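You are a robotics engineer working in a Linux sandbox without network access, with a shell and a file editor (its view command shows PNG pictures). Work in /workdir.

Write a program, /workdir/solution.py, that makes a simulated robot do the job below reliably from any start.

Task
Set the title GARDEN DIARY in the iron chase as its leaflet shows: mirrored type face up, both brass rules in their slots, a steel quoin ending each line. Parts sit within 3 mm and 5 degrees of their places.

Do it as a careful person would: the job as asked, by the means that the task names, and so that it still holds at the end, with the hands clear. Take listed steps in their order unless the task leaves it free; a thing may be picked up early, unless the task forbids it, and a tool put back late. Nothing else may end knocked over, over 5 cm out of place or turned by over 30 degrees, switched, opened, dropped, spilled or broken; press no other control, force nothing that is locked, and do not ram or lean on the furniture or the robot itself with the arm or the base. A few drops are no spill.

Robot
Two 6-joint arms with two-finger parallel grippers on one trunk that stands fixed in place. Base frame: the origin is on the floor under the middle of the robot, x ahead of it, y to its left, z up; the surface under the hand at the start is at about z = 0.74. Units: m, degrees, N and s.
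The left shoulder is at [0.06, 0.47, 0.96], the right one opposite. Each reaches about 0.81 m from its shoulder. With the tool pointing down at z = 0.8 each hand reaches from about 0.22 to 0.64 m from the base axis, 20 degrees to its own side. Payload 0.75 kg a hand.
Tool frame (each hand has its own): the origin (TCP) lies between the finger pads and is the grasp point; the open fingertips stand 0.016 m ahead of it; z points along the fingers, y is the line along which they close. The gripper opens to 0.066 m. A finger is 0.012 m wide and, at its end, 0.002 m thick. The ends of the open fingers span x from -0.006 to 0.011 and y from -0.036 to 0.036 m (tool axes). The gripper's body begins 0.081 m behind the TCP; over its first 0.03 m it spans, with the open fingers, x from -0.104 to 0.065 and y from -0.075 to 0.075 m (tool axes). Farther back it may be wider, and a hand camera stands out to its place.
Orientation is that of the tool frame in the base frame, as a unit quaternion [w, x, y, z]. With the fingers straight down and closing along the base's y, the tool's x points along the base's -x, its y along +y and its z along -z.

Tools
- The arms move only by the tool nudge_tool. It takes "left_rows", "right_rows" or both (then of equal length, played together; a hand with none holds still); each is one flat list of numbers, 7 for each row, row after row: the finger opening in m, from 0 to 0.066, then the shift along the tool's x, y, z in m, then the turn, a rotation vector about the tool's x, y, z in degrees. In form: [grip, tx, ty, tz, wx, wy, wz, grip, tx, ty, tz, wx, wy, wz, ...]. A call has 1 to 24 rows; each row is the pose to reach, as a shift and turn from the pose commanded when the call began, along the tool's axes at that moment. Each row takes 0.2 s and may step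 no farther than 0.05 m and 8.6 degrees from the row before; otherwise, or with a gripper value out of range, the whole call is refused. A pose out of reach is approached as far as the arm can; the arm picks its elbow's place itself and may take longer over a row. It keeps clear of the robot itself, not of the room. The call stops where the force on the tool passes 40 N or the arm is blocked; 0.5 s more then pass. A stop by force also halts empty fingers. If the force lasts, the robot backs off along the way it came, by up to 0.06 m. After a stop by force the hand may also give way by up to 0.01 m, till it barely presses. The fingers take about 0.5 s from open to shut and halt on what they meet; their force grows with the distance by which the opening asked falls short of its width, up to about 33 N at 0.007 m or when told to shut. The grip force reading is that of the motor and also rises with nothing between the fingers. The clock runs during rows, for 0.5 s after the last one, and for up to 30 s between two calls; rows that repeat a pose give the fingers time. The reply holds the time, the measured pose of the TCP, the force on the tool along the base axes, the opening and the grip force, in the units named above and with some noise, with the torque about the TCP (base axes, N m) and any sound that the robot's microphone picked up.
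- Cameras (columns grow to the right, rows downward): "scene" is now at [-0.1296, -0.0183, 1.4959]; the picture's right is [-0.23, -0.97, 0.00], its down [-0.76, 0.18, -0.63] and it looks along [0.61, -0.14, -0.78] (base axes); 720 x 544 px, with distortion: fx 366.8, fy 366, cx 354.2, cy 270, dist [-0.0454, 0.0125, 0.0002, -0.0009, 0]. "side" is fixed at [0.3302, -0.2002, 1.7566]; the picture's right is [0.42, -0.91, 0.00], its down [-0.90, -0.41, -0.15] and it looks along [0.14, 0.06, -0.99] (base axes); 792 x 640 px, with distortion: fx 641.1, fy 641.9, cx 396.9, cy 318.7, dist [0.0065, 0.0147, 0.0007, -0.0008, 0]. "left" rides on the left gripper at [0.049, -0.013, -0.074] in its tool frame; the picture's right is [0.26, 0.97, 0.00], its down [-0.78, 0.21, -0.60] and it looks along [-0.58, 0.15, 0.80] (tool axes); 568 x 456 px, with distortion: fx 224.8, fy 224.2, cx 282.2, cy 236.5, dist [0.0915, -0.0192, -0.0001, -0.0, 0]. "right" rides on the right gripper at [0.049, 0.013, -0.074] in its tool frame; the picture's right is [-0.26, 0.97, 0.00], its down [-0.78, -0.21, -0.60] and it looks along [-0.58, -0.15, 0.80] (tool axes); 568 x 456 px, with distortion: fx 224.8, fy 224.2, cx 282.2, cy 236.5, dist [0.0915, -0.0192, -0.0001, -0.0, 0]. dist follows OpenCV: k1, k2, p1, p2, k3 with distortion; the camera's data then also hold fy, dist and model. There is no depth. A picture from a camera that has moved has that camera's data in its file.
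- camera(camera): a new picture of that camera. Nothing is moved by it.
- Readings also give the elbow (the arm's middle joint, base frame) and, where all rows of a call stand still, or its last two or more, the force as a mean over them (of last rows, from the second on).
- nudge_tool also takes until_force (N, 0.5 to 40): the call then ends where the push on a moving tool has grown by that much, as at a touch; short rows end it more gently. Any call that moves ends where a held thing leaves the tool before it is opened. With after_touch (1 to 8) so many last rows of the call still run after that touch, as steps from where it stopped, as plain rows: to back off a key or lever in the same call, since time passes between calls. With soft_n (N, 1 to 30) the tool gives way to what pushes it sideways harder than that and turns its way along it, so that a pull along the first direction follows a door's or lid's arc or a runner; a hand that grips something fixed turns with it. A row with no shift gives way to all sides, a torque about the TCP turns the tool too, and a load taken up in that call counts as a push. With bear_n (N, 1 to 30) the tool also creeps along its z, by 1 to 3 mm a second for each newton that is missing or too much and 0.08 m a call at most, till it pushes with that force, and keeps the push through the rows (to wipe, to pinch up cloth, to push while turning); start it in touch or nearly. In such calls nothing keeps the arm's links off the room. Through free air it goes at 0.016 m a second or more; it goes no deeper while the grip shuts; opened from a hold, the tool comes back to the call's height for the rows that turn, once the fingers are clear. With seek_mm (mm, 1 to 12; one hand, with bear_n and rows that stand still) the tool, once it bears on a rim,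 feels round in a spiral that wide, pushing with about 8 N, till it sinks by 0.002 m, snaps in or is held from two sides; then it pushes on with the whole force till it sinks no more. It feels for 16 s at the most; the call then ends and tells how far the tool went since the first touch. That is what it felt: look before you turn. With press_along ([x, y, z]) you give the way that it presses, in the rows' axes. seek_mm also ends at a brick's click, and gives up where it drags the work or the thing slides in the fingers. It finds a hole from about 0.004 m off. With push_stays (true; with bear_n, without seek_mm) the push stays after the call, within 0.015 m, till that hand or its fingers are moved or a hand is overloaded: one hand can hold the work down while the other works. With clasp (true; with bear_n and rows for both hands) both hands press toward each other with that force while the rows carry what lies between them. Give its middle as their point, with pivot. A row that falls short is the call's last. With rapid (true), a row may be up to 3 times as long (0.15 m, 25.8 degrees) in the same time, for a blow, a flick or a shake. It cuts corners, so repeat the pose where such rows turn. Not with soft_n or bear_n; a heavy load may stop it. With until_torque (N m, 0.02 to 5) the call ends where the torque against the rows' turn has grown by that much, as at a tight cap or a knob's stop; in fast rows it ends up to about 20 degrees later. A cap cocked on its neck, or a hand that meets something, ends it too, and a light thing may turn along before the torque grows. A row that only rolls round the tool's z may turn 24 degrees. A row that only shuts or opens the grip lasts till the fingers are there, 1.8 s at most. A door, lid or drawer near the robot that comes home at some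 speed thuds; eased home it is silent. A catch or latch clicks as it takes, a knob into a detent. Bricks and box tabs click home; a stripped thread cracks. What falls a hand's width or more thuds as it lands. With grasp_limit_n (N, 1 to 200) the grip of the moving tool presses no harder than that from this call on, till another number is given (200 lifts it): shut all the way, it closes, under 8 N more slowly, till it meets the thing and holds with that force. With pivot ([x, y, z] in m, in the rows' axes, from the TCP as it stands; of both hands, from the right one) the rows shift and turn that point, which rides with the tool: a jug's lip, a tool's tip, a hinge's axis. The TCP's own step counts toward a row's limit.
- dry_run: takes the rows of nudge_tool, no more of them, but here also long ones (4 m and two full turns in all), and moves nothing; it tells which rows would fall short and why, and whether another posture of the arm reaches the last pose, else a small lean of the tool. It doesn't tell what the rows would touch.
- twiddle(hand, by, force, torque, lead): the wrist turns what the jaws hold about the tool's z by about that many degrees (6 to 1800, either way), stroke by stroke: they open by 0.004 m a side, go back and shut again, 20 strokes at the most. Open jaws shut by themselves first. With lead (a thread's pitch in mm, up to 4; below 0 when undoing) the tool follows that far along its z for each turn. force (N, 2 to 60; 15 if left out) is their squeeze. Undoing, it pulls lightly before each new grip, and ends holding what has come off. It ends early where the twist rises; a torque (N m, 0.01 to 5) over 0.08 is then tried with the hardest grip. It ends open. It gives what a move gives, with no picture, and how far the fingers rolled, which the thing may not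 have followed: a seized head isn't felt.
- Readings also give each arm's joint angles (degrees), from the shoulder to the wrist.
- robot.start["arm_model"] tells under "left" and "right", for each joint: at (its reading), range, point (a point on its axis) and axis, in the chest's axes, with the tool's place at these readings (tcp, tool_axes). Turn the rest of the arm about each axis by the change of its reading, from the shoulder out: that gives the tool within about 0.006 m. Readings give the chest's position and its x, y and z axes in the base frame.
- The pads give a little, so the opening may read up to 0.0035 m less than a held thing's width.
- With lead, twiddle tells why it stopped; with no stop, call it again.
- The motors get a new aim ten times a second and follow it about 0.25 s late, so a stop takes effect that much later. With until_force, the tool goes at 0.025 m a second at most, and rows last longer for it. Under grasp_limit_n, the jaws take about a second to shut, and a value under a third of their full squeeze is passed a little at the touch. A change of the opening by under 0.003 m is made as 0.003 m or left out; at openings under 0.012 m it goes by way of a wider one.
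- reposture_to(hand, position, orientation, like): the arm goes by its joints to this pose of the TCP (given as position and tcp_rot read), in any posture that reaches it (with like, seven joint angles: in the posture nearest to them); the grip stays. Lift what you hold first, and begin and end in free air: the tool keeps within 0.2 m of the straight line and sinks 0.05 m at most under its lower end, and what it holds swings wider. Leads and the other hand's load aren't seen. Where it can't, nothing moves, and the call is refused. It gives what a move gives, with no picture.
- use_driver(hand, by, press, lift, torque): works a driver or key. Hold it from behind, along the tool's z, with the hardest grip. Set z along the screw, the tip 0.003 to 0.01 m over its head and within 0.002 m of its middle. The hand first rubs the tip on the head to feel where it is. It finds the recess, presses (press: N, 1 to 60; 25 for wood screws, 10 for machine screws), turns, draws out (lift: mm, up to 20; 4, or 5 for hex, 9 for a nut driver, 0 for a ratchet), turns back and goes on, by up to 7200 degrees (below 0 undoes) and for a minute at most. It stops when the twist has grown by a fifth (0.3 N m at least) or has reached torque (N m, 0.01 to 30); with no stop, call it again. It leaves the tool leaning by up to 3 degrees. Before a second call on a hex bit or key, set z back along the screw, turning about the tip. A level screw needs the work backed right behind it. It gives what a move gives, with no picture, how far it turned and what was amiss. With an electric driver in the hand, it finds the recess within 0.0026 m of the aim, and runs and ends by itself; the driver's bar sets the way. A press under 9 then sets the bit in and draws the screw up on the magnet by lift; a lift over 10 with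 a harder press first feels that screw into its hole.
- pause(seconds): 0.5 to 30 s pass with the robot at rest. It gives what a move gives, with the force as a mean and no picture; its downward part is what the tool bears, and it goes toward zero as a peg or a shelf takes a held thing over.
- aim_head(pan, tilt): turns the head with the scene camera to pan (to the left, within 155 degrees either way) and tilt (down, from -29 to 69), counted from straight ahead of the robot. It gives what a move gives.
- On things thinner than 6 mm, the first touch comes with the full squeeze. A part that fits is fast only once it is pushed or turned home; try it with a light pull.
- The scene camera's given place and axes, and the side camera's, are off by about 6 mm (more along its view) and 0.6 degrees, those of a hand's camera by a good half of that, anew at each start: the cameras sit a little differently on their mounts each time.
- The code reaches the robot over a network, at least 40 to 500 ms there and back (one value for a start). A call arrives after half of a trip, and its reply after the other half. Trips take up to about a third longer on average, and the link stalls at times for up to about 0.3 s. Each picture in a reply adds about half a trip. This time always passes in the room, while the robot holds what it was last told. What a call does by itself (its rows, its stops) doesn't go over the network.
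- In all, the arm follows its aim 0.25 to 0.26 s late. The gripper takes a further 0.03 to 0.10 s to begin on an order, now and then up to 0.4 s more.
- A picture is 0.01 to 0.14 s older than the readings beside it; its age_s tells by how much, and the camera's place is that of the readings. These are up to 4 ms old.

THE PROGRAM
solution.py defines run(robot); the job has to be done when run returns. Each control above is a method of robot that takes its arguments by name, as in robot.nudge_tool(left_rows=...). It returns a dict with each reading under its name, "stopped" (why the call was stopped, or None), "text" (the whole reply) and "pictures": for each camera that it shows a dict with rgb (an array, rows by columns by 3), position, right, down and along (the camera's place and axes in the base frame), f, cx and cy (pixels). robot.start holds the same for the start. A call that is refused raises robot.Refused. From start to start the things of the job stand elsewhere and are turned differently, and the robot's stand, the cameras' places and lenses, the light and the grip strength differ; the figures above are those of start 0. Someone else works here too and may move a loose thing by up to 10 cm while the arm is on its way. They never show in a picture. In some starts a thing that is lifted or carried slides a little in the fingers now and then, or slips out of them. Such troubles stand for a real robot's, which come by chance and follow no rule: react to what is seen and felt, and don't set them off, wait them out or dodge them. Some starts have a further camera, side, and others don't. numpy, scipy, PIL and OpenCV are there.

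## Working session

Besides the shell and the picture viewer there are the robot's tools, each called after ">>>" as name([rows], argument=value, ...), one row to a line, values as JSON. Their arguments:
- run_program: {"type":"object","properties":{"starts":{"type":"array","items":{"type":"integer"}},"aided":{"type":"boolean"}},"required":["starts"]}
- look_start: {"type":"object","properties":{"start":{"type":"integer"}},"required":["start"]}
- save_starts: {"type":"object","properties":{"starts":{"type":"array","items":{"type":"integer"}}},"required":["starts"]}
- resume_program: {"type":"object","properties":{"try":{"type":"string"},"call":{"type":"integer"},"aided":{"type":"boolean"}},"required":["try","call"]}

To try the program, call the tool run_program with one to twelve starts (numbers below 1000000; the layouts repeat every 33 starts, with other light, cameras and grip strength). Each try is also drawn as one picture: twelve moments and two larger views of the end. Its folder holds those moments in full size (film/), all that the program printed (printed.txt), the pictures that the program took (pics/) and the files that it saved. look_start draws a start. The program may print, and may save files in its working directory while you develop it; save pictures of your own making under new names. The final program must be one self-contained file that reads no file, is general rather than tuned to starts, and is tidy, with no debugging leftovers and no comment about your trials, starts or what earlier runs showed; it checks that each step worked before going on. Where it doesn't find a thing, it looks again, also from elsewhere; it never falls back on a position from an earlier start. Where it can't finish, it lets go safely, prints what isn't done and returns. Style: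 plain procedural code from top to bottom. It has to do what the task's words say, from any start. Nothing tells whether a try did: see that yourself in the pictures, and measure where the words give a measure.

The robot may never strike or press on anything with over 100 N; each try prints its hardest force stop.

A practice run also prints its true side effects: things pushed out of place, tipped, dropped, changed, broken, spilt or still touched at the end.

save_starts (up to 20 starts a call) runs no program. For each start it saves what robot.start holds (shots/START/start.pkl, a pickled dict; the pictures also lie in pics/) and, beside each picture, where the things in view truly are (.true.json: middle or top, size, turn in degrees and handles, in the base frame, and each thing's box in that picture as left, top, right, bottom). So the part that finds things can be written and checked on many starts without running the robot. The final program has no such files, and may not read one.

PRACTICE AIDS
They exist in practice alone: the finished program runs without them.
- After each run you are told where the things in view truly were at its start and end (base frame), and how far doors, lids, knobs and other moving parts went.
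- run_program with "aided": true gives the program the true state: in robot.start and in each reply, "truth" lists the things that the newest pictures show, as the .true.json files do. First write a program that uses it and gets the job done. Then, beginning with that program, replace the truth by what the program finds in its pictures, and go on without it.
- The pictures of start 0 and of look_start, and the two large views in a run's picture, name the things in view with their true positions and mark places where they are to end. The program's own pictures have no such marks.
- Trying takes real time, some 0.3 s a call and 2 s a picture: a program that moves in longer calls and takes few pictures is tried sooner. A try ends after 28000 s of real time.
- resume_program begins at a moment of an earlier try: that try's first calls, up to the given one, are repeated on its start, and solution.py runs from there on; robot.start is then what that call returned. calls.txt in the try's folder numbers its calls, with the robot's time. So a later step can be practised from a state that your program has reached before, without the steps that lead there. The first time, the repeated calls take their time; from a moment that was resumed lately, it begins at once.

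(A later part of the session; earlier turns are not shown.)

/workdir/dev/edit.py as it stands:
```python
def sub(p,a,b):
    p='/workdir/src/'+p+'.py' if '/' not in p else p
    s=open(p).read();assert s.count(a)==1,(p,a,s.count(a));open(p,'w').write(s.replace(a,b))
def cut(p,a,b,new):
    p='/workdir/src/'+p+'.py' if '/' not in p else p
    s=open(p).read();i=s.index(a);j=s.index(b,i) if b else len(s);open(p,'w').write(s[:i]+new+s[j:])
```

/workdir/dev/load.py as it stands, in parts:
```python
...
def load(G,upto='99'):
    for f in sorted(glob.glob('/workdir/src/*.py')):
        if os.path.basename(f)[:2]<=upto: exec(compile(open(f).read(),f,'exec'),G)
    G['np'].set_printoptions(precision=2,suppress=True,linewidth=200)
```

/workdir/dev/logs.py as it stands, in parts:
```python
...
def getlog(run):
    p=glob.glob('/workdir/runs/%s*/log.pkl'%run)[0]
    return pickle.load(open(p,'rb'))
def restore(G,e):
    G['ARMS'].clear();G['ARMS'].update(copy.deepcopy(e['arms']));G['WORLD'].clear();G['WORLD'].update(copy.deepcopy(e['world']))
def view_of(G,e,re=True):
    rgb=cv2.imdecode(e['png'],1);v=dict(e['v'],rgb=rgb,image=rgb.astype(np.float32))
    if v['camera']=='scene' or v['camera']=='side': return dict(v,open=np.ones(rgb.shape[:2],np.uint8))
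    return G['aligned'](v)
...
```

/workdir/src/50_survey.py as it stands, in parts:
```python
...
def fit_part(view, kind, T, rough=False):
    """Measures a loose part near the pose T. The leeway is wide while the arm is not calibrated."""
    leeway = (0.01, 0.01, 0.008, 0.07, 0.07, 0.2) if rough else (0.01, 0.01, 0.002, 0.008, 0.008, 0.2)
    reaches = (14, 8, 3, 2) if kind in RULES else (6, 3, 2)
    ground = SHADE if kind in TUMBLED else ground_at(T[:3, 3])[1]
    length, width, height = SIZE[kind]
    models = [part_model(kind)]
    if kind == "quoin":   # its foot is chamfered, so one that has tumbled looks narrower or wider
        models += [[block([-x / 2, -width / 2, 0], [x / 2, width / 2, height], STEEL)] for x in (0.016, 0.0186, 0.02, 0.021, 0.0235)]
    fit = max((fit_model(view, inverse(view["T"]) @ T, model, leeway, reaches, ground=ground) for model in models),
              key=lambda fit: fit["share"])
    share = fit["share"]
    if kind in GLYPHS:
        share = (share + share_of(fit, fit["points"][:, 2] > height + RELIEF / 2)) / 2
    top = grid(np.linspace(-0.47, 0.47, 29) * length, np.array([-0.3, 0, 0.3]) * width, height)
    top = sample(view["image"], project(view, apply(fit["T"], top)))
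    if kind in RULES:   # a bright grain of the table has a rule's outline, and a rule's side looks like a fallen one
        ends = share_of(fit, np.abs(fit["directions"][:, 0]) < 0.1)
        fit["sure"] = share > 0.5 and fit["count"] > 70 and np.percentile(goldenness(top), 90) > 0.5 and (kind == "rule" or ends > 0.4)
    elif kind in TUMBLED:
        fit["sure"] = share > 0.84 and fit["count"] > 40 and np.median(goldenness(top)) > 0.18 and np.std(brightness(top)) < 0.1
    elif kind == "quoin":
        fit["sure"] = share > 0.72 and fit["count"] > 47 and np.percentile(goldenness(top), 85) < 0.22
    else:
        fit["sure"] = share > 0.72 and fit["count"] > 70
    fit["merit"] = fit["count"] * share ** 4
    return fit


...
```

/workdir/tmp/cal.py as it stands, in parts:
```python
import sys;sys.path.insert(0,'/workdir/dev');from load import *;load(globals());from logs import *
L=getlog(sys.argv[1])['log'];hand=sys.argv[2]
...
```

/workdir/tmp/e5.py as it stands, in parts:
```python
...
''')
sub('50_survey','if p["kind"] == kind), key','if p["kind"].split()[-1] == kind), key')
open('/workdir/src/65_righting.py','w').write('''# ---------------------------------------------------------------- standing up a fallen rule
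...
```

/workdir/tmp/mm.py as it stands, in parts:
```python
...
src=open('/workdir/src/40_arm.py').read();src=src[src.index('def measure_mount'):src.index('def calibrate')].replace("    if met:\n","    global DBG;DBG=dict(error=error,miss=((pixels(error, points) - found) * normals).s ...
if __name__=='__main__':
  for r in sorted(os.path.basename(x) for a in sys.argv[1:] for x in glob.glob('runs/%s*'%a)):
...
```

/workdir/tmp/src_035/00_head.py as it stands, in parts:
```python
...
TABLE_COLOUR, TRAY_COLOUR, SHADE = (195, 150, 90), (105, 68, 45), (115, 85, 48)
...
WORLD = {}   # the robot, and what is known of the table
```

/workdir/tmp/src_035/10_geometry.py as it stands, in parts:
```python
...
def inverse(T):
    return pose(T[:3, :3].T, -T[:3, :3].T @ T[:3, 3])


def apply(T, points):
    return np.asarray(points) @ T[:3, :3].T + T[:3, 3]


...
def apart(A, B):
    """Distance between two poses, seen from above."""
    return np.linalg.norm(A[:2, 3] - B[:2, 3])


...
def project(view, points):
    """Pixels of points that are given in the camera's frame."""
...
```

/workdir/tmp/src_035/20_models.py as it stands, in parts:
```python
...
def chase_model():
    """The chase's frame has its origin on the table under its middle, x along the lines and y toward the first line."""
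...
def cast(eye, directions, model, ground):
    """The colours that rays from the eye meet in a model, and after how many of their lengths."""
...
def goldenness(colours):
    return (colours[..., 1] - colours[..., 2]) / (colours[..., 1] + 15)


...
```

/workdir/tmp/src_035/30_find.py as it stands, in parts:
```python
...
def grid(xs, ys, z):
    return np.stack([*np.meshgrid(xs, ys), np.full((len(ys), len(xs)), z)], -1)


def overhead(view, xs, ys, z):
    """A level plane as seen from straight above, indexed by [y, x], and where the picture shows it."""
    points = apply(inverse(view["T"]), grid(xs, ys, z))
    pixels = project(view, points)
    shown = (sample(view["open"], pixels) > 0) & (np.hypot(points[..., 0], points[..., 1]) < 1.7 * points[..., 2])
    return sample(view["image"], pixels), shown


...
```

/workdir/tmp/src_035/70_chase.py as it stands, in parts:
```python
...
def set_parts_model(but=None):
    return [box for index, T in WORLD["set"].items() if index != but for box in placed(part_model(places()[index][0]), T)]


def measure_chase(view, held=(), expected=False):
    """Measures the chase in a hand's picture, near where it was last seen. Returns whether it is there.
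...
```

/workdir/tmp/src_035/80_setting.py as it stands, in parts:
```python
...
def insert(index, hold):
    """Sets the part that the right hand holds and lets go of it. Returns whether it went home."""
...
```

View /workdir/tmp/a.png

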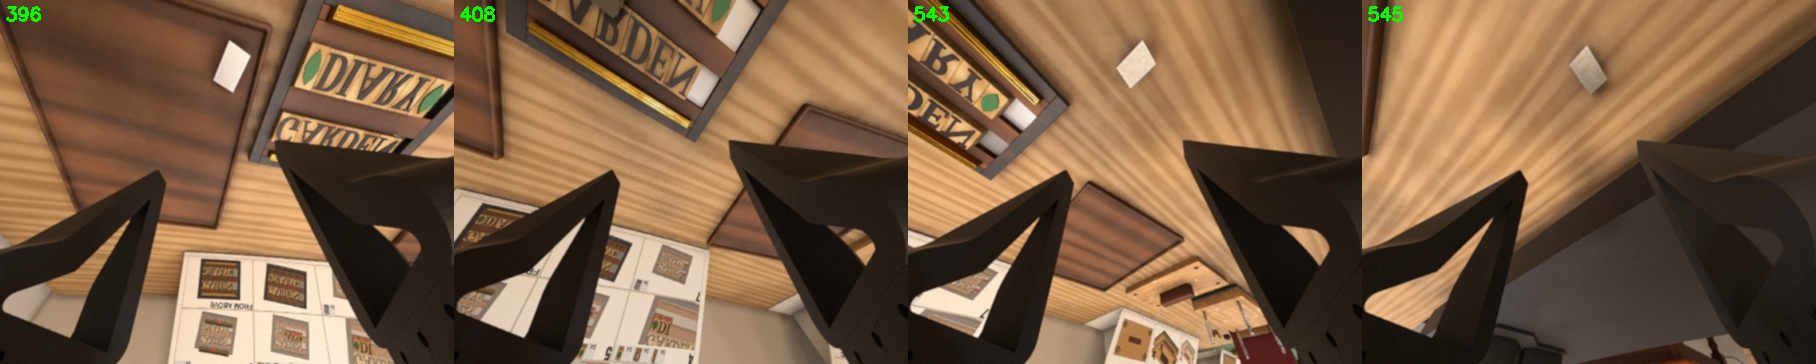

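```bash
cd /workdir && export OPENBLAS_NUM_THREADS=1 && python - <<'P'
import sys;sys.path.insert(0,'dev')
from edit import *
sub('50_survey','np.percentile(goldenness(top), 85) < 0.22','np.percentile(goldenness(top[8:-8]), 85) < 0.22')
P
python - <<'P'
import sys;sys.path.insert(0,'/workdir/dev');from load import *;load(globals());from logs import *
print(grid(np.linspace(-0.47, 0.47, 29), np.array([-0.3, 0, 0.3]), 0).shape)
L=getlog('035_start279')['log'];ims=[]
for e in L:
    if e['k']=='view' and e['n']>405 and e['v']['camera']!='scene':
        C=e['world']['chase'];p=apply(inverse(e['v']['T'])@C,[-0.025,0.025,0.035]);c=project(e['v'],p).astype(int)
        if p[2]>0 and np.linalg.norm(p)<0.26 and 60<c[0]<500 and 40<c[1]<230 and len(ims)<12:
            im=np.pad(cv2.imdecode(e['png'],1),((80,80),(80,80),(0,0)))[c[1]:c[1]+160,c[0]:c[0]+160,::-1];im=cv2.resize(im,None,fx=2,fy=2,interpolation=cv2.INTER_CUBIC);cv2.putText(im,str(e['n']),(5,20),0,.6,(0,255,0),2);ims.append(im)
while len(ims)%4: ims.append(ims[0]*0)
cv2.imwrite('tmp/a.png',np.vstack([np.hstack(ims[k:k+4]) for k in range(0,len(ims),4)]))
P
```

```text
(3, 29, 3)
```

View /workdir/tmp/a.png

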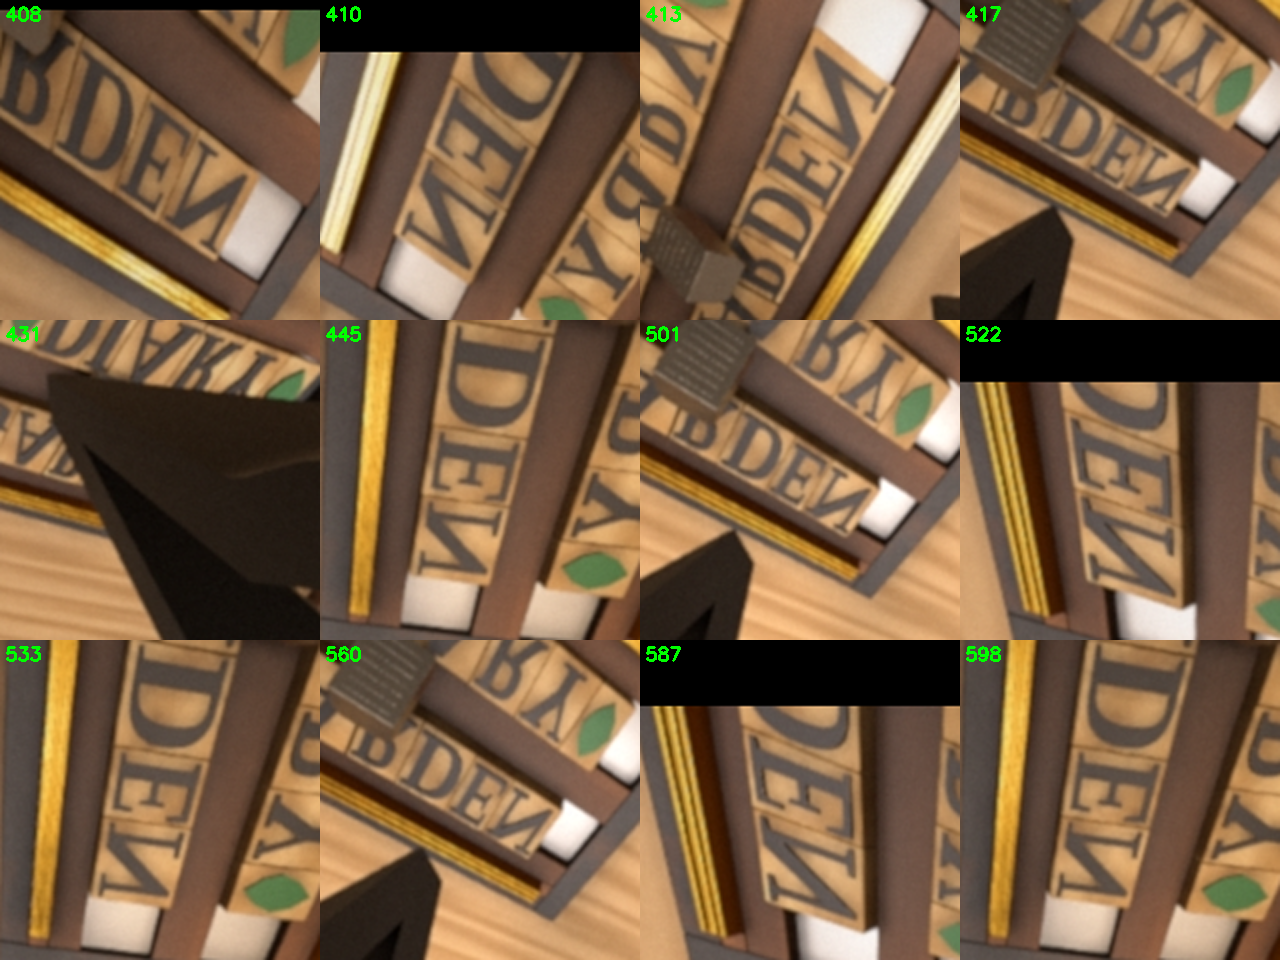

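```bash
cd /workdir && export OPENBLAS_NUM_THREADS=1 && python - <<'P'
import sys;sys.path.insert(0,'dev')
from edit import *
sub('50_survey','top[8:-8]','top[:, 6:-6]')
P
cat > tmp/st.py <<'P'
import sys;sys.path.insert(0,'/workdir/dev');from load import *;load(globals());from logs import *
US,VS=np.arange(-0.12,0.1201,0.001),np.arange(-0.105,0.1051,0.001)
def strangeness(view,z=0.03):
    local=dict(view,T=inverse(WORLD['chase'])@view['T'])
    colours,shown=overhead(local,US,VS,z)
    eye=local['T'][:3,3]
    expected=cast(eye,grid(US,VS,z).reshape(-1,3)-eye,chase_model()+set_parts_model(),TABLE_COLOUR)[0].reshape(colours.shape)
    light=np.log(colours+20);model=np.zeros_like(light)
    for c in np.unique(expected[shown],axis=0):
        same=(expected==c).all(-1);model[same]=np.median(light[same&shown],axis=0)
    d=light-cv2.GaussianBlur(model,(0,0),0.8)
    return colours,np.exp(model)-20,d,shown
if __name__=='__main__':
    L=getlog(sys.argv[1])['log'];a,b=int(sys.argv[2]),int(sys.argv[3]);rows=[]
    for e in L:
        if e['k']=='view' and a<=e['n']<=b and e['v']['camera']=='right':
            restore(globals(),e);v=view_of(globals(),e)
            if apart(v['T'],WORLD['chase'])>0.2 or not measure_chase(v,expected=True): continue
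            c,m,d,sh=strangeness(v)
            if sh.mean()<0.62: continue
            br=np.abs(d.mean(2));ch=np.linalg.norm(d-d.mean(2,keepdims=True),axis=2)
            g=lambda x,k:np.repeat(np.clip(x*k,0,255)[...,None],3,2)*sh[...,None]
            rows.append(np.vstack([c[...,::-1]*sh[...,None],m[...,::-1],g(br,300),g(ch,900)]));print(e['n'],'%.2f'%sh.mean(),(inverse(WORLD['chase'])@v['T'])[:3,3]*1000)
            if len(rows)==7: break
    cv2.imwrite('tmp/a.png',np.hstack(rows))
P
python tmp/st.py 035_start279 406 560
```

```text
413 0.77 [-48.1   11.81 224.  ]
417 0.84 [-11.4  -73.05 222.39]
433 0.67 [   3.73 -186.3   222.33]
456 0.66 [133.58  75.36 220.27]
462 0.86 [142.8  -45.68 222.66]
499 0.66 [   5.83 -186.74  222.31]
501 0.84 [ -9.33 -71.94 223.74][ WARN:0@6.065] global loadsave.cpp:1063 imwrite_ Unsupported depth image for selected encoder is fallbacked to CV_8U.
```

View /workdir/tmp/a.png

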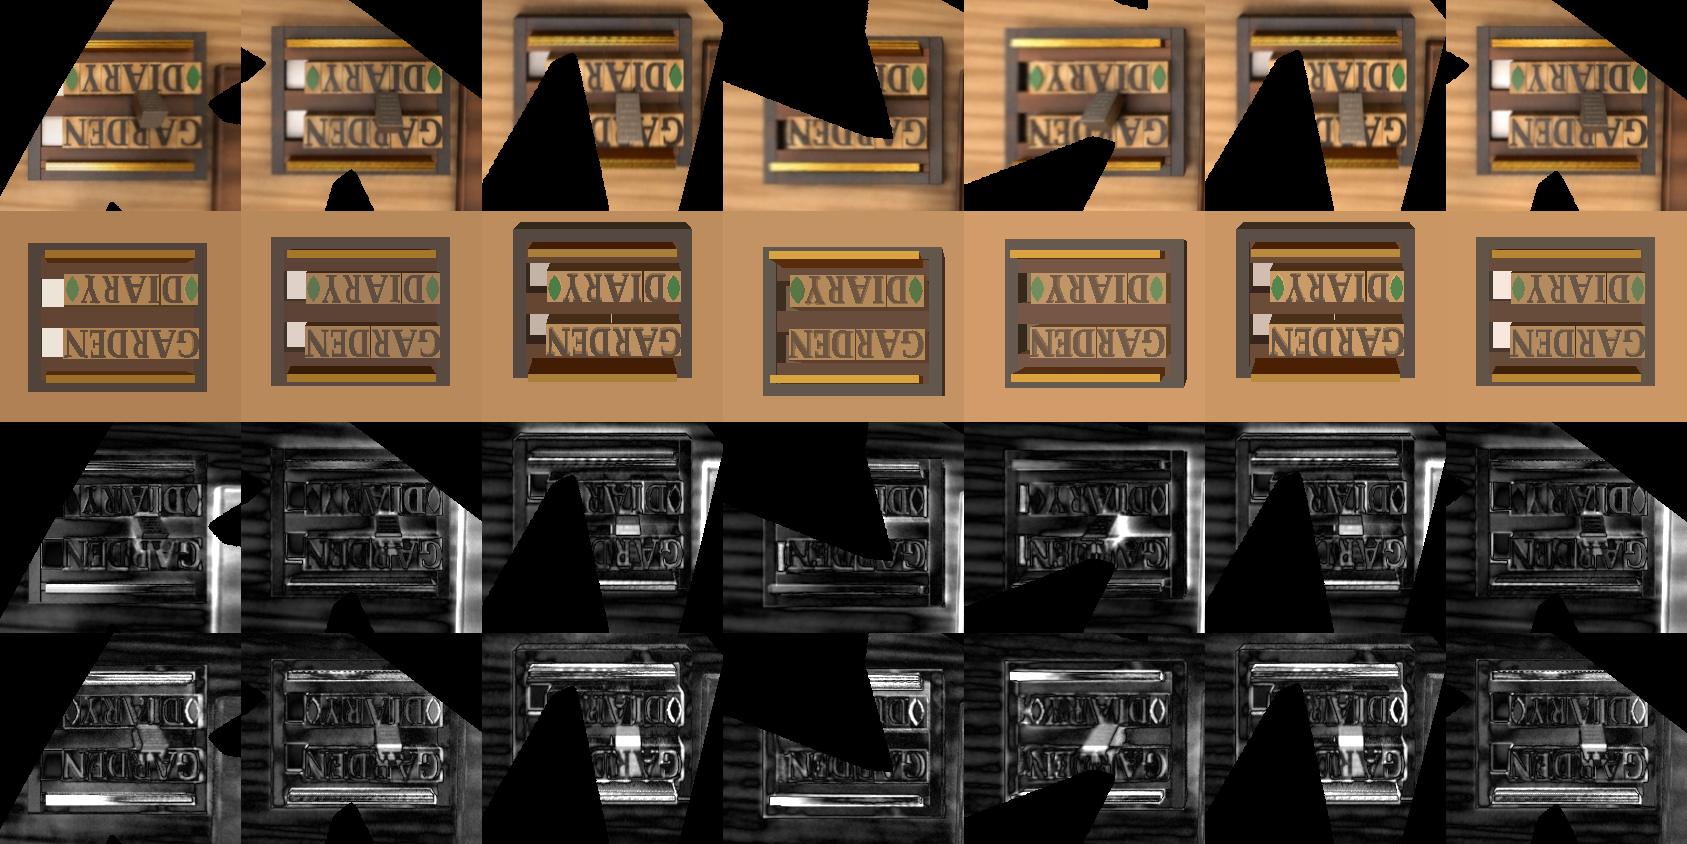

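```bash
cd /workdir && wc -l src/*.py && cat build.sh && ls
```

```text
   83 src/00_head.py
   90 src/10_geometry.py
  195 src/20_models.py
   88 src/30_find.py
  288 src/40_arm.py
  220 src/50_survey.py
  160 src/60_handling.py
   84 src/65_righting.py
  125 src/70_chase.py
  126 src/80_setting.py
  138 src/90_run.py
 1597 total
#!/bin/bash
# build.sh            -> final program ; build.sh dev [experiment.py] -> with logging
cd /workdir
python - "$@" <<'P'
import glob,sys
s='\n\n'.join(open(f).read() for f in sorted(glob.glob('src/*.py')))
if len(sys.argv)>1:
    s+=open('dev/tail.py').read()
    if len(sys.argv)>2: s+='\n'+open(sys.argv[2]).read()
    s+='\nrun = _wrap(run)\n'
open('solution.py','w').write(s);compile(s,'s','exec')
P
build.sh
dev
pics
runs
shots
solution.py
src
start0
tmp
```

```bash
cd /workdir && cat src/00_head.py src/10_geometry.py src/20_models.py
```

```text
"""Sets the title GARDEN DIARY in the iron chase: mirrored type, two brass rules and two steel quoins.

The head camera finds the chase and the trays. Each arm calibrates itself on the type that its own camera sees.
The right hand draws the chase into its reach and sets every part; what it cannot reach, a hand first brings to a
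clear spot on the table. Lengths are in metres and angles in degrees, except joint angles and twists (radians).
"""
import functools
import itertools

import cv2
import numpy as np
from scipy.ndimage import gaussian_filter1d, maximum_filter
from scipy.optimize import least_squares
from scipy.spatial.transform import Rotation

# The title as the leaflet shows it. Mirrored type runs from the right end of a line to the left.
LINES = (("G", "A", "R", "D", "E", "N", "quoin"), ("leaf", "D", "I", "A", "R", "Y", "leaf", "quoin"))

# The parts' bodies (along the line, across it, height) and the outlines of their reliefs in tenths of a millimetre.
WIDTHS = {"G": 0.0244, "A": 0.0275, "R": 0.0199, "D": 0.0229, "E": 0.0183, "N": 0.0261, "I": 0.0129, "Y": 0.0215,
          "leaf": 0.0170, "quoin": 0.0220}
RULES = {"rule": (0.150, 0.008, 0.023), "fallen rule": (0.150, 0.023, 0.008)}
TUMBLED = {f"{how} {kind}": size for kind, width in WIDTHS.items() if kind != "quoin" for how, size in (
    ("fallen", (0.0206, 0.032, width)), ("upended", (0.0206, width, 0.032)), ("overturned", (width, 0.032, 0.023)))}
SIZE = {**{kind: (width, 0.032, 0.0206) for kind, width in WIDTHS.items()}, "quoin": (0.022, 0.032, 0.021), **RULES, **TUMBLED}
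LETTERS = tuple("GARDENIY")
EITHER_WAY = ("N", "I", "leaf", "quoin", *RULES, *TUMBLED)   # these look the same after a half turn
RELIEF = 0.0024
GLYPHS = {
    "G": "-84 121 -59 131 -25 139 24 137 65 121 94 89 110 42 113 -19 100 -75 77 -107 51 -127 13 -137 -40 -135 -91 "
         "-121 -92 -35 -111 -26 -110 -11 -15 -11 -15 -26 -41 -33 -40 -109 -19 -115 6 -114 28 -105 45 -83 59 -42 60 "
         "23 51 70 31 104 -5 115 -42 109 -66 93 -69 61 -85 58",
    "A": "-26 138 26 138 109 -113 126 -122 126 -137 54 -137 57 -122 84 -115 63 -48 -25 -48 -47 -115 -23 -122 -20 "
         "-137 -127 -137 -127 -123 -109 -115 / 17 87 57 -23 -18 -23",
    "R": "-15 137 87 137 89 121 69 111 69 -113 87 -122 88 -137 8 -137 11 -121 30 -115 29 -21 10 -25 -34 -137 -89 "
         "-137 -86 -121 -69 -114 -29 -19 -52 8 -60 47 -58 88 -45 118 / 30 113 29 1 -5 5 -19 28 -20 86 -8 109",
    "D": "-17 137 101 137 103 122 78 110 78 -113 101 -121 103 -136 -23 -137 -58 -123 -84 -97 -101 -43 -103 32 -91 "
         "82 -75 106 -52 126 / 29 113 29 -113 -13 -113 -34 -99 -47 -69 -51 -18 -50 34 -44 65 -33 89 -11 108",
    "E": "-70 138 80 138 79 121 59 112 59 -113 79 -122 81 -138 -78 -137 -81 -60 -69 -61 -58 -112 15 -113 16 -10 "
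         "-27 -10 -34 -39 -46 -41 -46 44 -34 44 -28 16 16 15 15 112 -50 111 -58 67 -70 67",
    "N": "-117 137 -37 136 -39 120 -68 112 -67 -34 43 136 121 137 118 120 92 111 91 -115 117 -123 117 -138 38 -137 "
         "42 -123 70 -115 69 75 -68 -135 -90 -139 -89 111 -117 121",
    "I": "-53 135 50 137 49 119 27 112 27 -116 49 -122 49 -137 -52 -137 -50 -122 -25 -114 -25 111 -50 120",
    "Y": "-97 139 -32 138 -35 122 -55 112 -16 5 23 112 1 121 0 139 93 140 96 122 77 113 21 -27 21 -112 48 -121 52 "
         "-137 -55 -138 -52 -121 -25 -113 -24 -27 -77 111 -97 123",
    "leaf": "0 133 47 70 67 -1 47 -74 0 -135 -46 -72 -64 0 -45 71",
}

# The chase: distances from its middle, and heights over the table.
OUTER, INNER = (0.0960, 0.0799), (0.0820, 0.0668)
CHANNEL, SLOT, SLOT_END = (0.01105, 0.0438), (0.0581, 0.0668), 0.0757
BED, STRIP, FRAME = 0.006, 0.0157, 0.016
TABLE, TABLE_EDGE = 0.74, 0.23
SLAB = (0.198, 0.772, 0.829)   # what the arms stand on, with a margin: its front, underside and top
TRAY, TRAY_FLOOR, TRAY_RIM = (0.290, 0.228), 0.004, 0.011

# Rough colours, as (top, side) for the solids. The sides of steel mirror the ground.
TABLE_COLOUR, TRAY_COLOUR, SHADE = (195, 150, 90), (105, 68, 45), (115, 85, 48)
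BOXWOOD, INK, GREEN = ((200, 160, 95), (125, 92, 46)), ((70, 66, 62), (40, 35, 30)), ((70, 120, 55), (35, 60, 28))
STEEL, BRASS = ((190, 186, 180), None), ((175, 125, 32), (78, 42, 8))
IRON, FURNITURE = ((75, 72, 68), (26, 25, 23)), ((130, 82, 52), (50, 28, 14))
BED_COLOURS = ((185, 178, 160), (40, 40, 40))

# A finger in the tool's frame, y counted outward from the opening: five points round the outline of its end
# (inner face, tip, back), and points that enclose the rest of it.
FINGER_END = np.array([[-10.0, 2.3, -10.0], [-1.05, -0.1, 15.6], [8.9, -0.1, 15.6], [8.9, 2.0, 15.6], [14.1, 12.8, -10.0]]) / 1000
FINGER_ROOT = np.array([[-34, 7, -75], [22, 6, -48], [22, 30, -48], [22, 30, -75], [22, 6, -75]]) / 1000
KNUCKLE = np.array([[x, y, z] for x in (-5, 29) for y in (5, 30) for z in (-42, -62)]) / 1000
CAMERA_BROW = np.array([[66, y, -61] for y in range(-36, 37, 12)]) / 1000   # the camera's foremost edge
HAND_BODY = np.array([[x, y, z] for x in (-104, -60, -20, 20, 65) for y in (-75, -35, 0, 35, 75) for z in (-81, -111)]) / 1000
PINCH = np.array([0.004, 0.0, 0.0156])   # the middle between the fingertips' edges
OPEN = 0.066

HANDS = ("right", "left")
PARK = {"right": (0.28, -0.48, 1.01), "left": (0.30, 0.45, 1.0)}    # out of the head camera's way
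ASIDE = {"right": (0.36, -0.38, 0.88), "left": (0.34, 0.30, 0.92)}   # out of the other hand's way
CARRY = TABLE + 0.068   # height of the fingertips between two places
HOVER = 0.035           # how far over a grasp the hand takes its last look
GRIP_HEIGHT = 0.0132    # fingertips over the foot of a held part
DOWN = np.diag([-1.0, 1.0, -1.0, 1.0])   # fingers straight down, the camera on the robot's side

ARMS = {}    # for each hand: its model, its calibration and its present state
WORLD = {}   # the robot, and what is known of the table
# ---------------------------------------------------------------- geometry

def turn(vector):
    """Rotation matrix of a rotation vector in radians."""
    return cv2.Rodrigues(np.array(vector, float))[0]


def about(axis, degrees):
    return turn(np.eye(3)["xyz".index(axis)] * np.radians(degrees))


def pose(rotation=np.eye(3), position=(0, 0, 0)):
    T = np.eye(4)
    T[:3, :3], T[:3, 3] = rotation, position
    return T


def shift(x=0.0, y=0.0, z=0.0):
    return pose(position=(x, y, z))


def spin(axis, degrees):
    return pose(about(axis, degrees))


def flat(x, y, z, yaw=0.0):
    return pose(about("z", yaw), (x, y, z))


def yaw_of(T):
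    return np.degrees(np.arctan2(T[1, 0] - T[0, 1], T[0, 0] + T[1, 1]))


def lean_of(T):
    return np.degrees(np.arccos(np.clip(T[2, 2], -1, 1)))


def wrap(degrees, period=360.0):
    return (degrees + period / 2) % period - period / 2


def inverse(T):
    return pose(T[:3, :3].T, -T[:3, :3].T @ T[:3, 3])


def apply(T, points):
    return np.asarray(points) @ T[:3, :3].T + T[:3, 3]


def twist(T):
    """A pose as six numbers: its shift and its rotation vector."""
    return np.r_[T[:3, 3], Rotation.from_matrix(T[:3, :3]).as_rotvec()]


def untwist(six):
    return pose(turn(six[3:]), six[:3])


def apart(A, B):
    """Distance between two poses, seen from above."""
    return np.linalg.norm(A[:2, 3] - B[:2, 3])


def squared_up(matrix):
    u, _, v = np.linalg.svd(matrix)
    return u @ v


def project(view, points):
    """Pixels of points that are given in the camera's frame."""
    depth = np.maximum(points[..., 2], 1e-4)
    x, y = points[..., 0] / depth, points[..., 1] / depth
    k1, k2, p1, p2, k3 = view["dist"]
    r2 = np.minimum(x * x + y * y, 3.5)
    scale = 1 + r2 * (k1 + r2 * (k2 + r2 * k3))
    return np.stack([view["f"] * (x * scale + 2 * p1 * x * y + p2 * (r2 + 2 * x * x)) + view["cx"],
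                     view["fy"] * (y * scale + 2 * p2 * x * y + p1 * (r2 + 2 * y * y)) + view["cy"]], -1)


def rays(view, pixels):
    """Directions of pixels in the camera's frame."""
    lens = np.array([[view["f"], 0, view["cx"]], [0, view["fy"], view["cy"]], [0, 0, 1]])
    plane = cv2.undistortPointsIter(np.array(pixels, float).reshape(-1, 1, 2), lens, np.array(view["dist"], float),
                                    None, None, (cv2.TERM_CRITERIA_COUNT, 10, 0)).reshape(-1, 2)
    return np.c_[plane, np.ones(len(plane))]


def sample(image, pixels, outside=0):
    pixels = pixels.astype(np.float32)
    return cv2.remap(image, pixels[..., 0], pixels[..., 1], cv2.INTER_LINEAR, borderValue=outside)
# ---------------------------------------------------------------- models of the things

def block(low, high, colours, relief=None):
    """A box with a top and a side colour; a relief is a box cut to the outline of a glyph."""
    low, high = np.array(low, float), np.array(high, float)
    return dict(T=shift(*(low + high) / 2), half=(high - low) / 2, colours=colours, relief=relief)


def placed(model, T):
    return [dict(box, T=T @ box["T"]) for box in model]


def glyph_outlines(kind):
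    return [np.array(loop.split(), float).reshape(-1, 2) * 1e-4 for loop in GLYPHS[kind].split("/")]


@functools.cache
def glyph_stencil(kind):
    """The glyph as a picture of 0.1 mm pixels, indexed by [y, x], its middle at [200, 200]."""
    loops = [np.round(loop * 1e4 + 200).astype(np.int32) for loop in glyph_outlines(kind)]
    return cv2.fillPoly(np.zeros((401, 401), np.uint8), loops, 1)


def part_model(kind):
    """A part's frame has its origin in the middle of the foot, x along the line and y toward the glyph's head."""
    x, y, z = SIZE[kind]
    body = block([-x / 2, -y / 2, 0], [x / 2, y / 2, z], STEEL if kind == "quoin" else BRASS if kind in RULES else BOXWOOD)
    if kind not in GLYPHS:
        return [body]
    return [body, block([-x / 2, -y / 2, z], [x / 2, y / 2, z + RELIEF], GREEN if kind == "leaf" else INK, kind)]


def chase_model():
    """The chase's frame has its origin on the table under its middle, x along the lines and y toward the first line."""
    model = [block([-INNER[0], -INNER[1], 0], [*INNER, BED], BED_COLOURS),
             block([-INNER[0], -CHANNEL[0], 0], [INNER[0], CHANNEL[0], STRIP], FURNITURE),
             block([INNER[0], -OUTER[1], 0], [*OUTER, FRAME], IRON),
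             block([-INNER[0], INNER[1], 0], [INNER[0], OUTER[1], FRAME], IRON),
             block([-INNER[0], CHANNEL[1], 0], [INNER[0], SLOT[0], STRIP], FURNITURE),
             block([SLOT_END, SLOT[0], 0], [INNER[0], SLOT[1], STRIP], FURNITURE),
             block([-INNER[0], SLOT[0], 0], [-SLOT_END, SLOT[1], STRIP], FURNITURE)]
    return model + placed(model[2:], spin("z", 180))


def tray_model():
    return [block([-TRAY[0] / 2, -TRAY[1] / 2, 0], [TRAY[0] / 2, TRAY[1] / 2, TRAY_RIM], (TRAY_COLOUR, TRAY_COLOUR))]


def cast(eye, directions, model, ground):
    """The colours that rays from the eye meet in a model, and after how many of their lengths."""
    nearest = np.full(len(directions), np.inf)
    colours = np.tile(np.array(ground, float), (len(directions), 1))
    for box in model:
        start, along = apply(inverse(box["T"]), eye), directions @ box["T"][:3, :3] + 1e-12
        middle, reach = -start / along, box["half"] / np.abs(along)
        entries = middle - reach
        entry, leave = entries.max(1), (middle + reach).min(1)
        hit = np.flatnonzero((entry < leave) & (entry > 0) & (entry < nearest))
        side = entries[hit, 2] < entry[hit]
        if box["relief"]:
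            depths = np.linspace(entry[hit], leave[hit], 5)
            cells = np.round((start[:2] + depths[..., None] * along[hit, :2]) * 1e4).astype(int) + 200
            inside = glyph_stencil(box["relief"])[cells[..., 1], cells[..., 0]] > 0
            hit, side = hit[inside.any(0)], (side | ~inside[0])[inside.any(0)]
        nearest[hit] = entry[hit]
        top, flank = box["colours"]
        colours[hit] = np.where(side[:, None], flank or 0.7 * np.array(ground), top)
    return colours, nearest


def edge_points(model, spacing):
    """Points along all edges of a model, and the edges' directions there."""
    points, directions = [], []
    for box in model:
        x, y, z = box["half"]
        loops = glyph_outlines(box["relief"]) if box["relief"] else [np.array([[x, y], [-x, y], [-x, -y], [x, -y]])]
        edges = [([*a, level], [*b, level]) for loop in loops for a, b in zip(loop, np.roll(loop, 1, 0)) for level in (z, -z)]
        if not box["relief"]:
            edges += [([*corner, z], [*corner, -z]) for corner in loops[0]]
        for a, b in apply(box["T"], np.array(edges)):
            length = np.linalg.norm(b - a)
            count = int(length / spacing + 0.3)
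            points += [a + (b - a) * (i + 0.5) / count for i in range(count)]
            directions += [(b - a) / length] * count
    return np.array(points), np.array(directions)


# ---------------------------------------------------------------- fitting a model to a picture

PROFILE = 3.0   # pixels on each side of an edge that are compared


def brightness(colours):
    return np.log(colours[..., 0] + 25)


def greyness(colours):
    """High on iron, steel and ink, low on wood."""
    return (colours[..., 2] + 8) / (colours[..., 0] + 8)


def inkiness(colours):
    """High on a type's relief and low on its body, also where the ink glares or the picture is too bright."""
    return greyness(colours) - colours[..., 0] / 120


def goldenness(colours):
    return (colours[..., 1] - colours[..., 2]) / (colours[..., 1] + 15)


def yellowness(colours):
    """High on brass, also where it glares."""
    return np.maximum(goldenness(colours), (colours[..., 1] - 150) / 130)


def outlined(colours, model):
    """What shows a model's edges best: its colours, or of a metal, which mirrors the room, only the hue."""
    hue = {BRASS: yellowness, STEEL: greyness}.get(model[0]["colours"])
    return colours if hue is None else 300 * np.maximum(hue(colours), 0)[..., None]


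def match_edges(view, T, edges, scene, ground, reach):
    """Finds a model's visible edges within reach pixels of where the pose T (in the camera's frame) puts them.

    Returns the indices of the points sought, which of them were found, their pixels and the edges' normals there."""
    points, directions = edges
    seen = apply(T, points)
    pixels = project(view, seen)
    along = project(view, apply(T, points + 1e-4 * directions)) - pixels
    along /= np.linalg.norm(along, axis=1, keepdims=True) + 1e-12
    normals = np.c_[-along[:, 1], along[:, 0]]
    back = inverse(T)

    def across(keep, offsets):
        return pixels[keep, None] + np.asarray(offsets)[None, :, None] * normals[keep, None]

    def expected(keep, offsets):
        colours, depths = cast(back[:3, 3], rays(view, across(keep, offsets)) @ back[:3, :3].T, scene, ground)
        return outlined(colours.reshape(len(keep), -1, 3), scene), depths.reshape(len(keep), -1)

    keep = np.flatnonzero((seen[:, 2] > 0.02) & (np.hypot(seen[:, 0], seen[:, 1]) < 1.7 * seen[:, 2]))
    if len(keep):
        keep = keep[sample(view["open"], across(keep, [-PROFILE - 1, 0, PROFILE + 1])).min(1) > 0]
    if len(keep):
        colours, depths = expected(keep, [-0.35, 0.35])
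        keep = keep[(np.ptp(colours, axis=1).max(1) > 25) & (depths.max(1) > seen[keep, 2] - 0.002)]
    if not len(keep):
        return keep, keep > 0, pixels[:0], normals[:0]
    wanted = expected(keep, np.arange(-PROFILE - 2, PROFILE + 2.01, 0.25) + 1e-3)[0]
    wanted = np.sqrt(gaussian_filter1d(wanted ** 2, 4.0, axis=1))[:, 8:-8:2].transpose(0, 2, 1)
    wanted -= wanted.mean(2, keepdims=True)
    line = across(keep, np.arange(-PROFILE - reach, PROFILE + reach + 0.01, 0.5))
    real = outlined(sum(sample(view["image"], line + side * along[keep, None]) for side in (-1, 0, 1)) / 3, scene)
    real = np.lib.stride_tricks.sliding_window_view(real, wanted.shape[2], axis=1)
    real = real - real.mean(3, keepdims=True)
    strength = np.sqrt((wanted ** 2).sum((1, 2)))[:, None] + 1e-6
    score = np.einsum("kscw,kcw->ks", real, wanted) / strength / np.sqrt((real ** 2).sum((2, 3)) + (0.15 * strength) ** 2)
    best = score[:, 1:-1].argmax(1) + 1
    before, peak, after = (score[np.arange(len(keep)), best + i] for i in (-1, 0, 1))
    offset = (best + np.clip(0.5 * (before - after) / np.minimum(before - 2 * peak + after, -1e-9), -1, 1)) * 0.5 - reach
    good = (peak > 0.75) & (peak >= before) & (peak >= after)
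    return keep, good, (pixels[keep] + offset[:, None] * normals[keep])[good], normals[keep][good]


def fit_model(view, guess, model, leeway, reaches, around=(), ground=TABLE_COLOUR, spacing=0.0015):
    """Refines a model's pose in the camera's frame; leeway is how far the guess may be off, as a twist.

    Returns the pose with its information matrix, the visible points of the edges, and which and how many of them agree."""
    edges, T = edge_points(model, spacing), guess
    prior = np.diag(1 / np.square(leeway))
    for reach in reaches:
        sought, agree, pixels, normals = match_edges(view, T, edges, [*model, *around], ground, reach)
        points = edges[0][sought[agree]]
        if len(points) < 8:
            T, agree, information = guess, agree & False, np.zeros((6, 6))
            break

        def misses(T):
            return ((project(view, apply(T, points)) - pixels) * normals).sum(1)

        for _ in range(5):
            miss = misses(T)
            slope = np.stack([(misses(T @ untwist(step)) - miss) / 1e-5 for step in np.eye(6) * 1e-5], 1)
            spread = max(0.6, 0.4 * (reach - 1), 1.5 * np.median(np.abs(miss)))
            weight = 1 / (1 + (miss / spread) ** 2) ** 2 / spread ** 2
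            information = slope.T @ (slope * weight[:, None])
            T = T @ untwist(-np.linalg.solve(information + prior, slope.T @ (weight * miss) + prior @ twist(inverse(guess) @ T)))
        agree[agree] = np.abs(misses(T)) < 0.8
    return dict(T=T, information=information, points=edges[0][sought], directions=edges[1][sought], agree=agree,
                count=int(agree.sum()), share=agree.sum() / max(1, len(agree)))


def share_of(fit, chosen):
    """The share of some of a fit's points that agree; a handful counts for little."""
    return fit["agree"][chosen].sum() / (chosen.sum() + 2)
```

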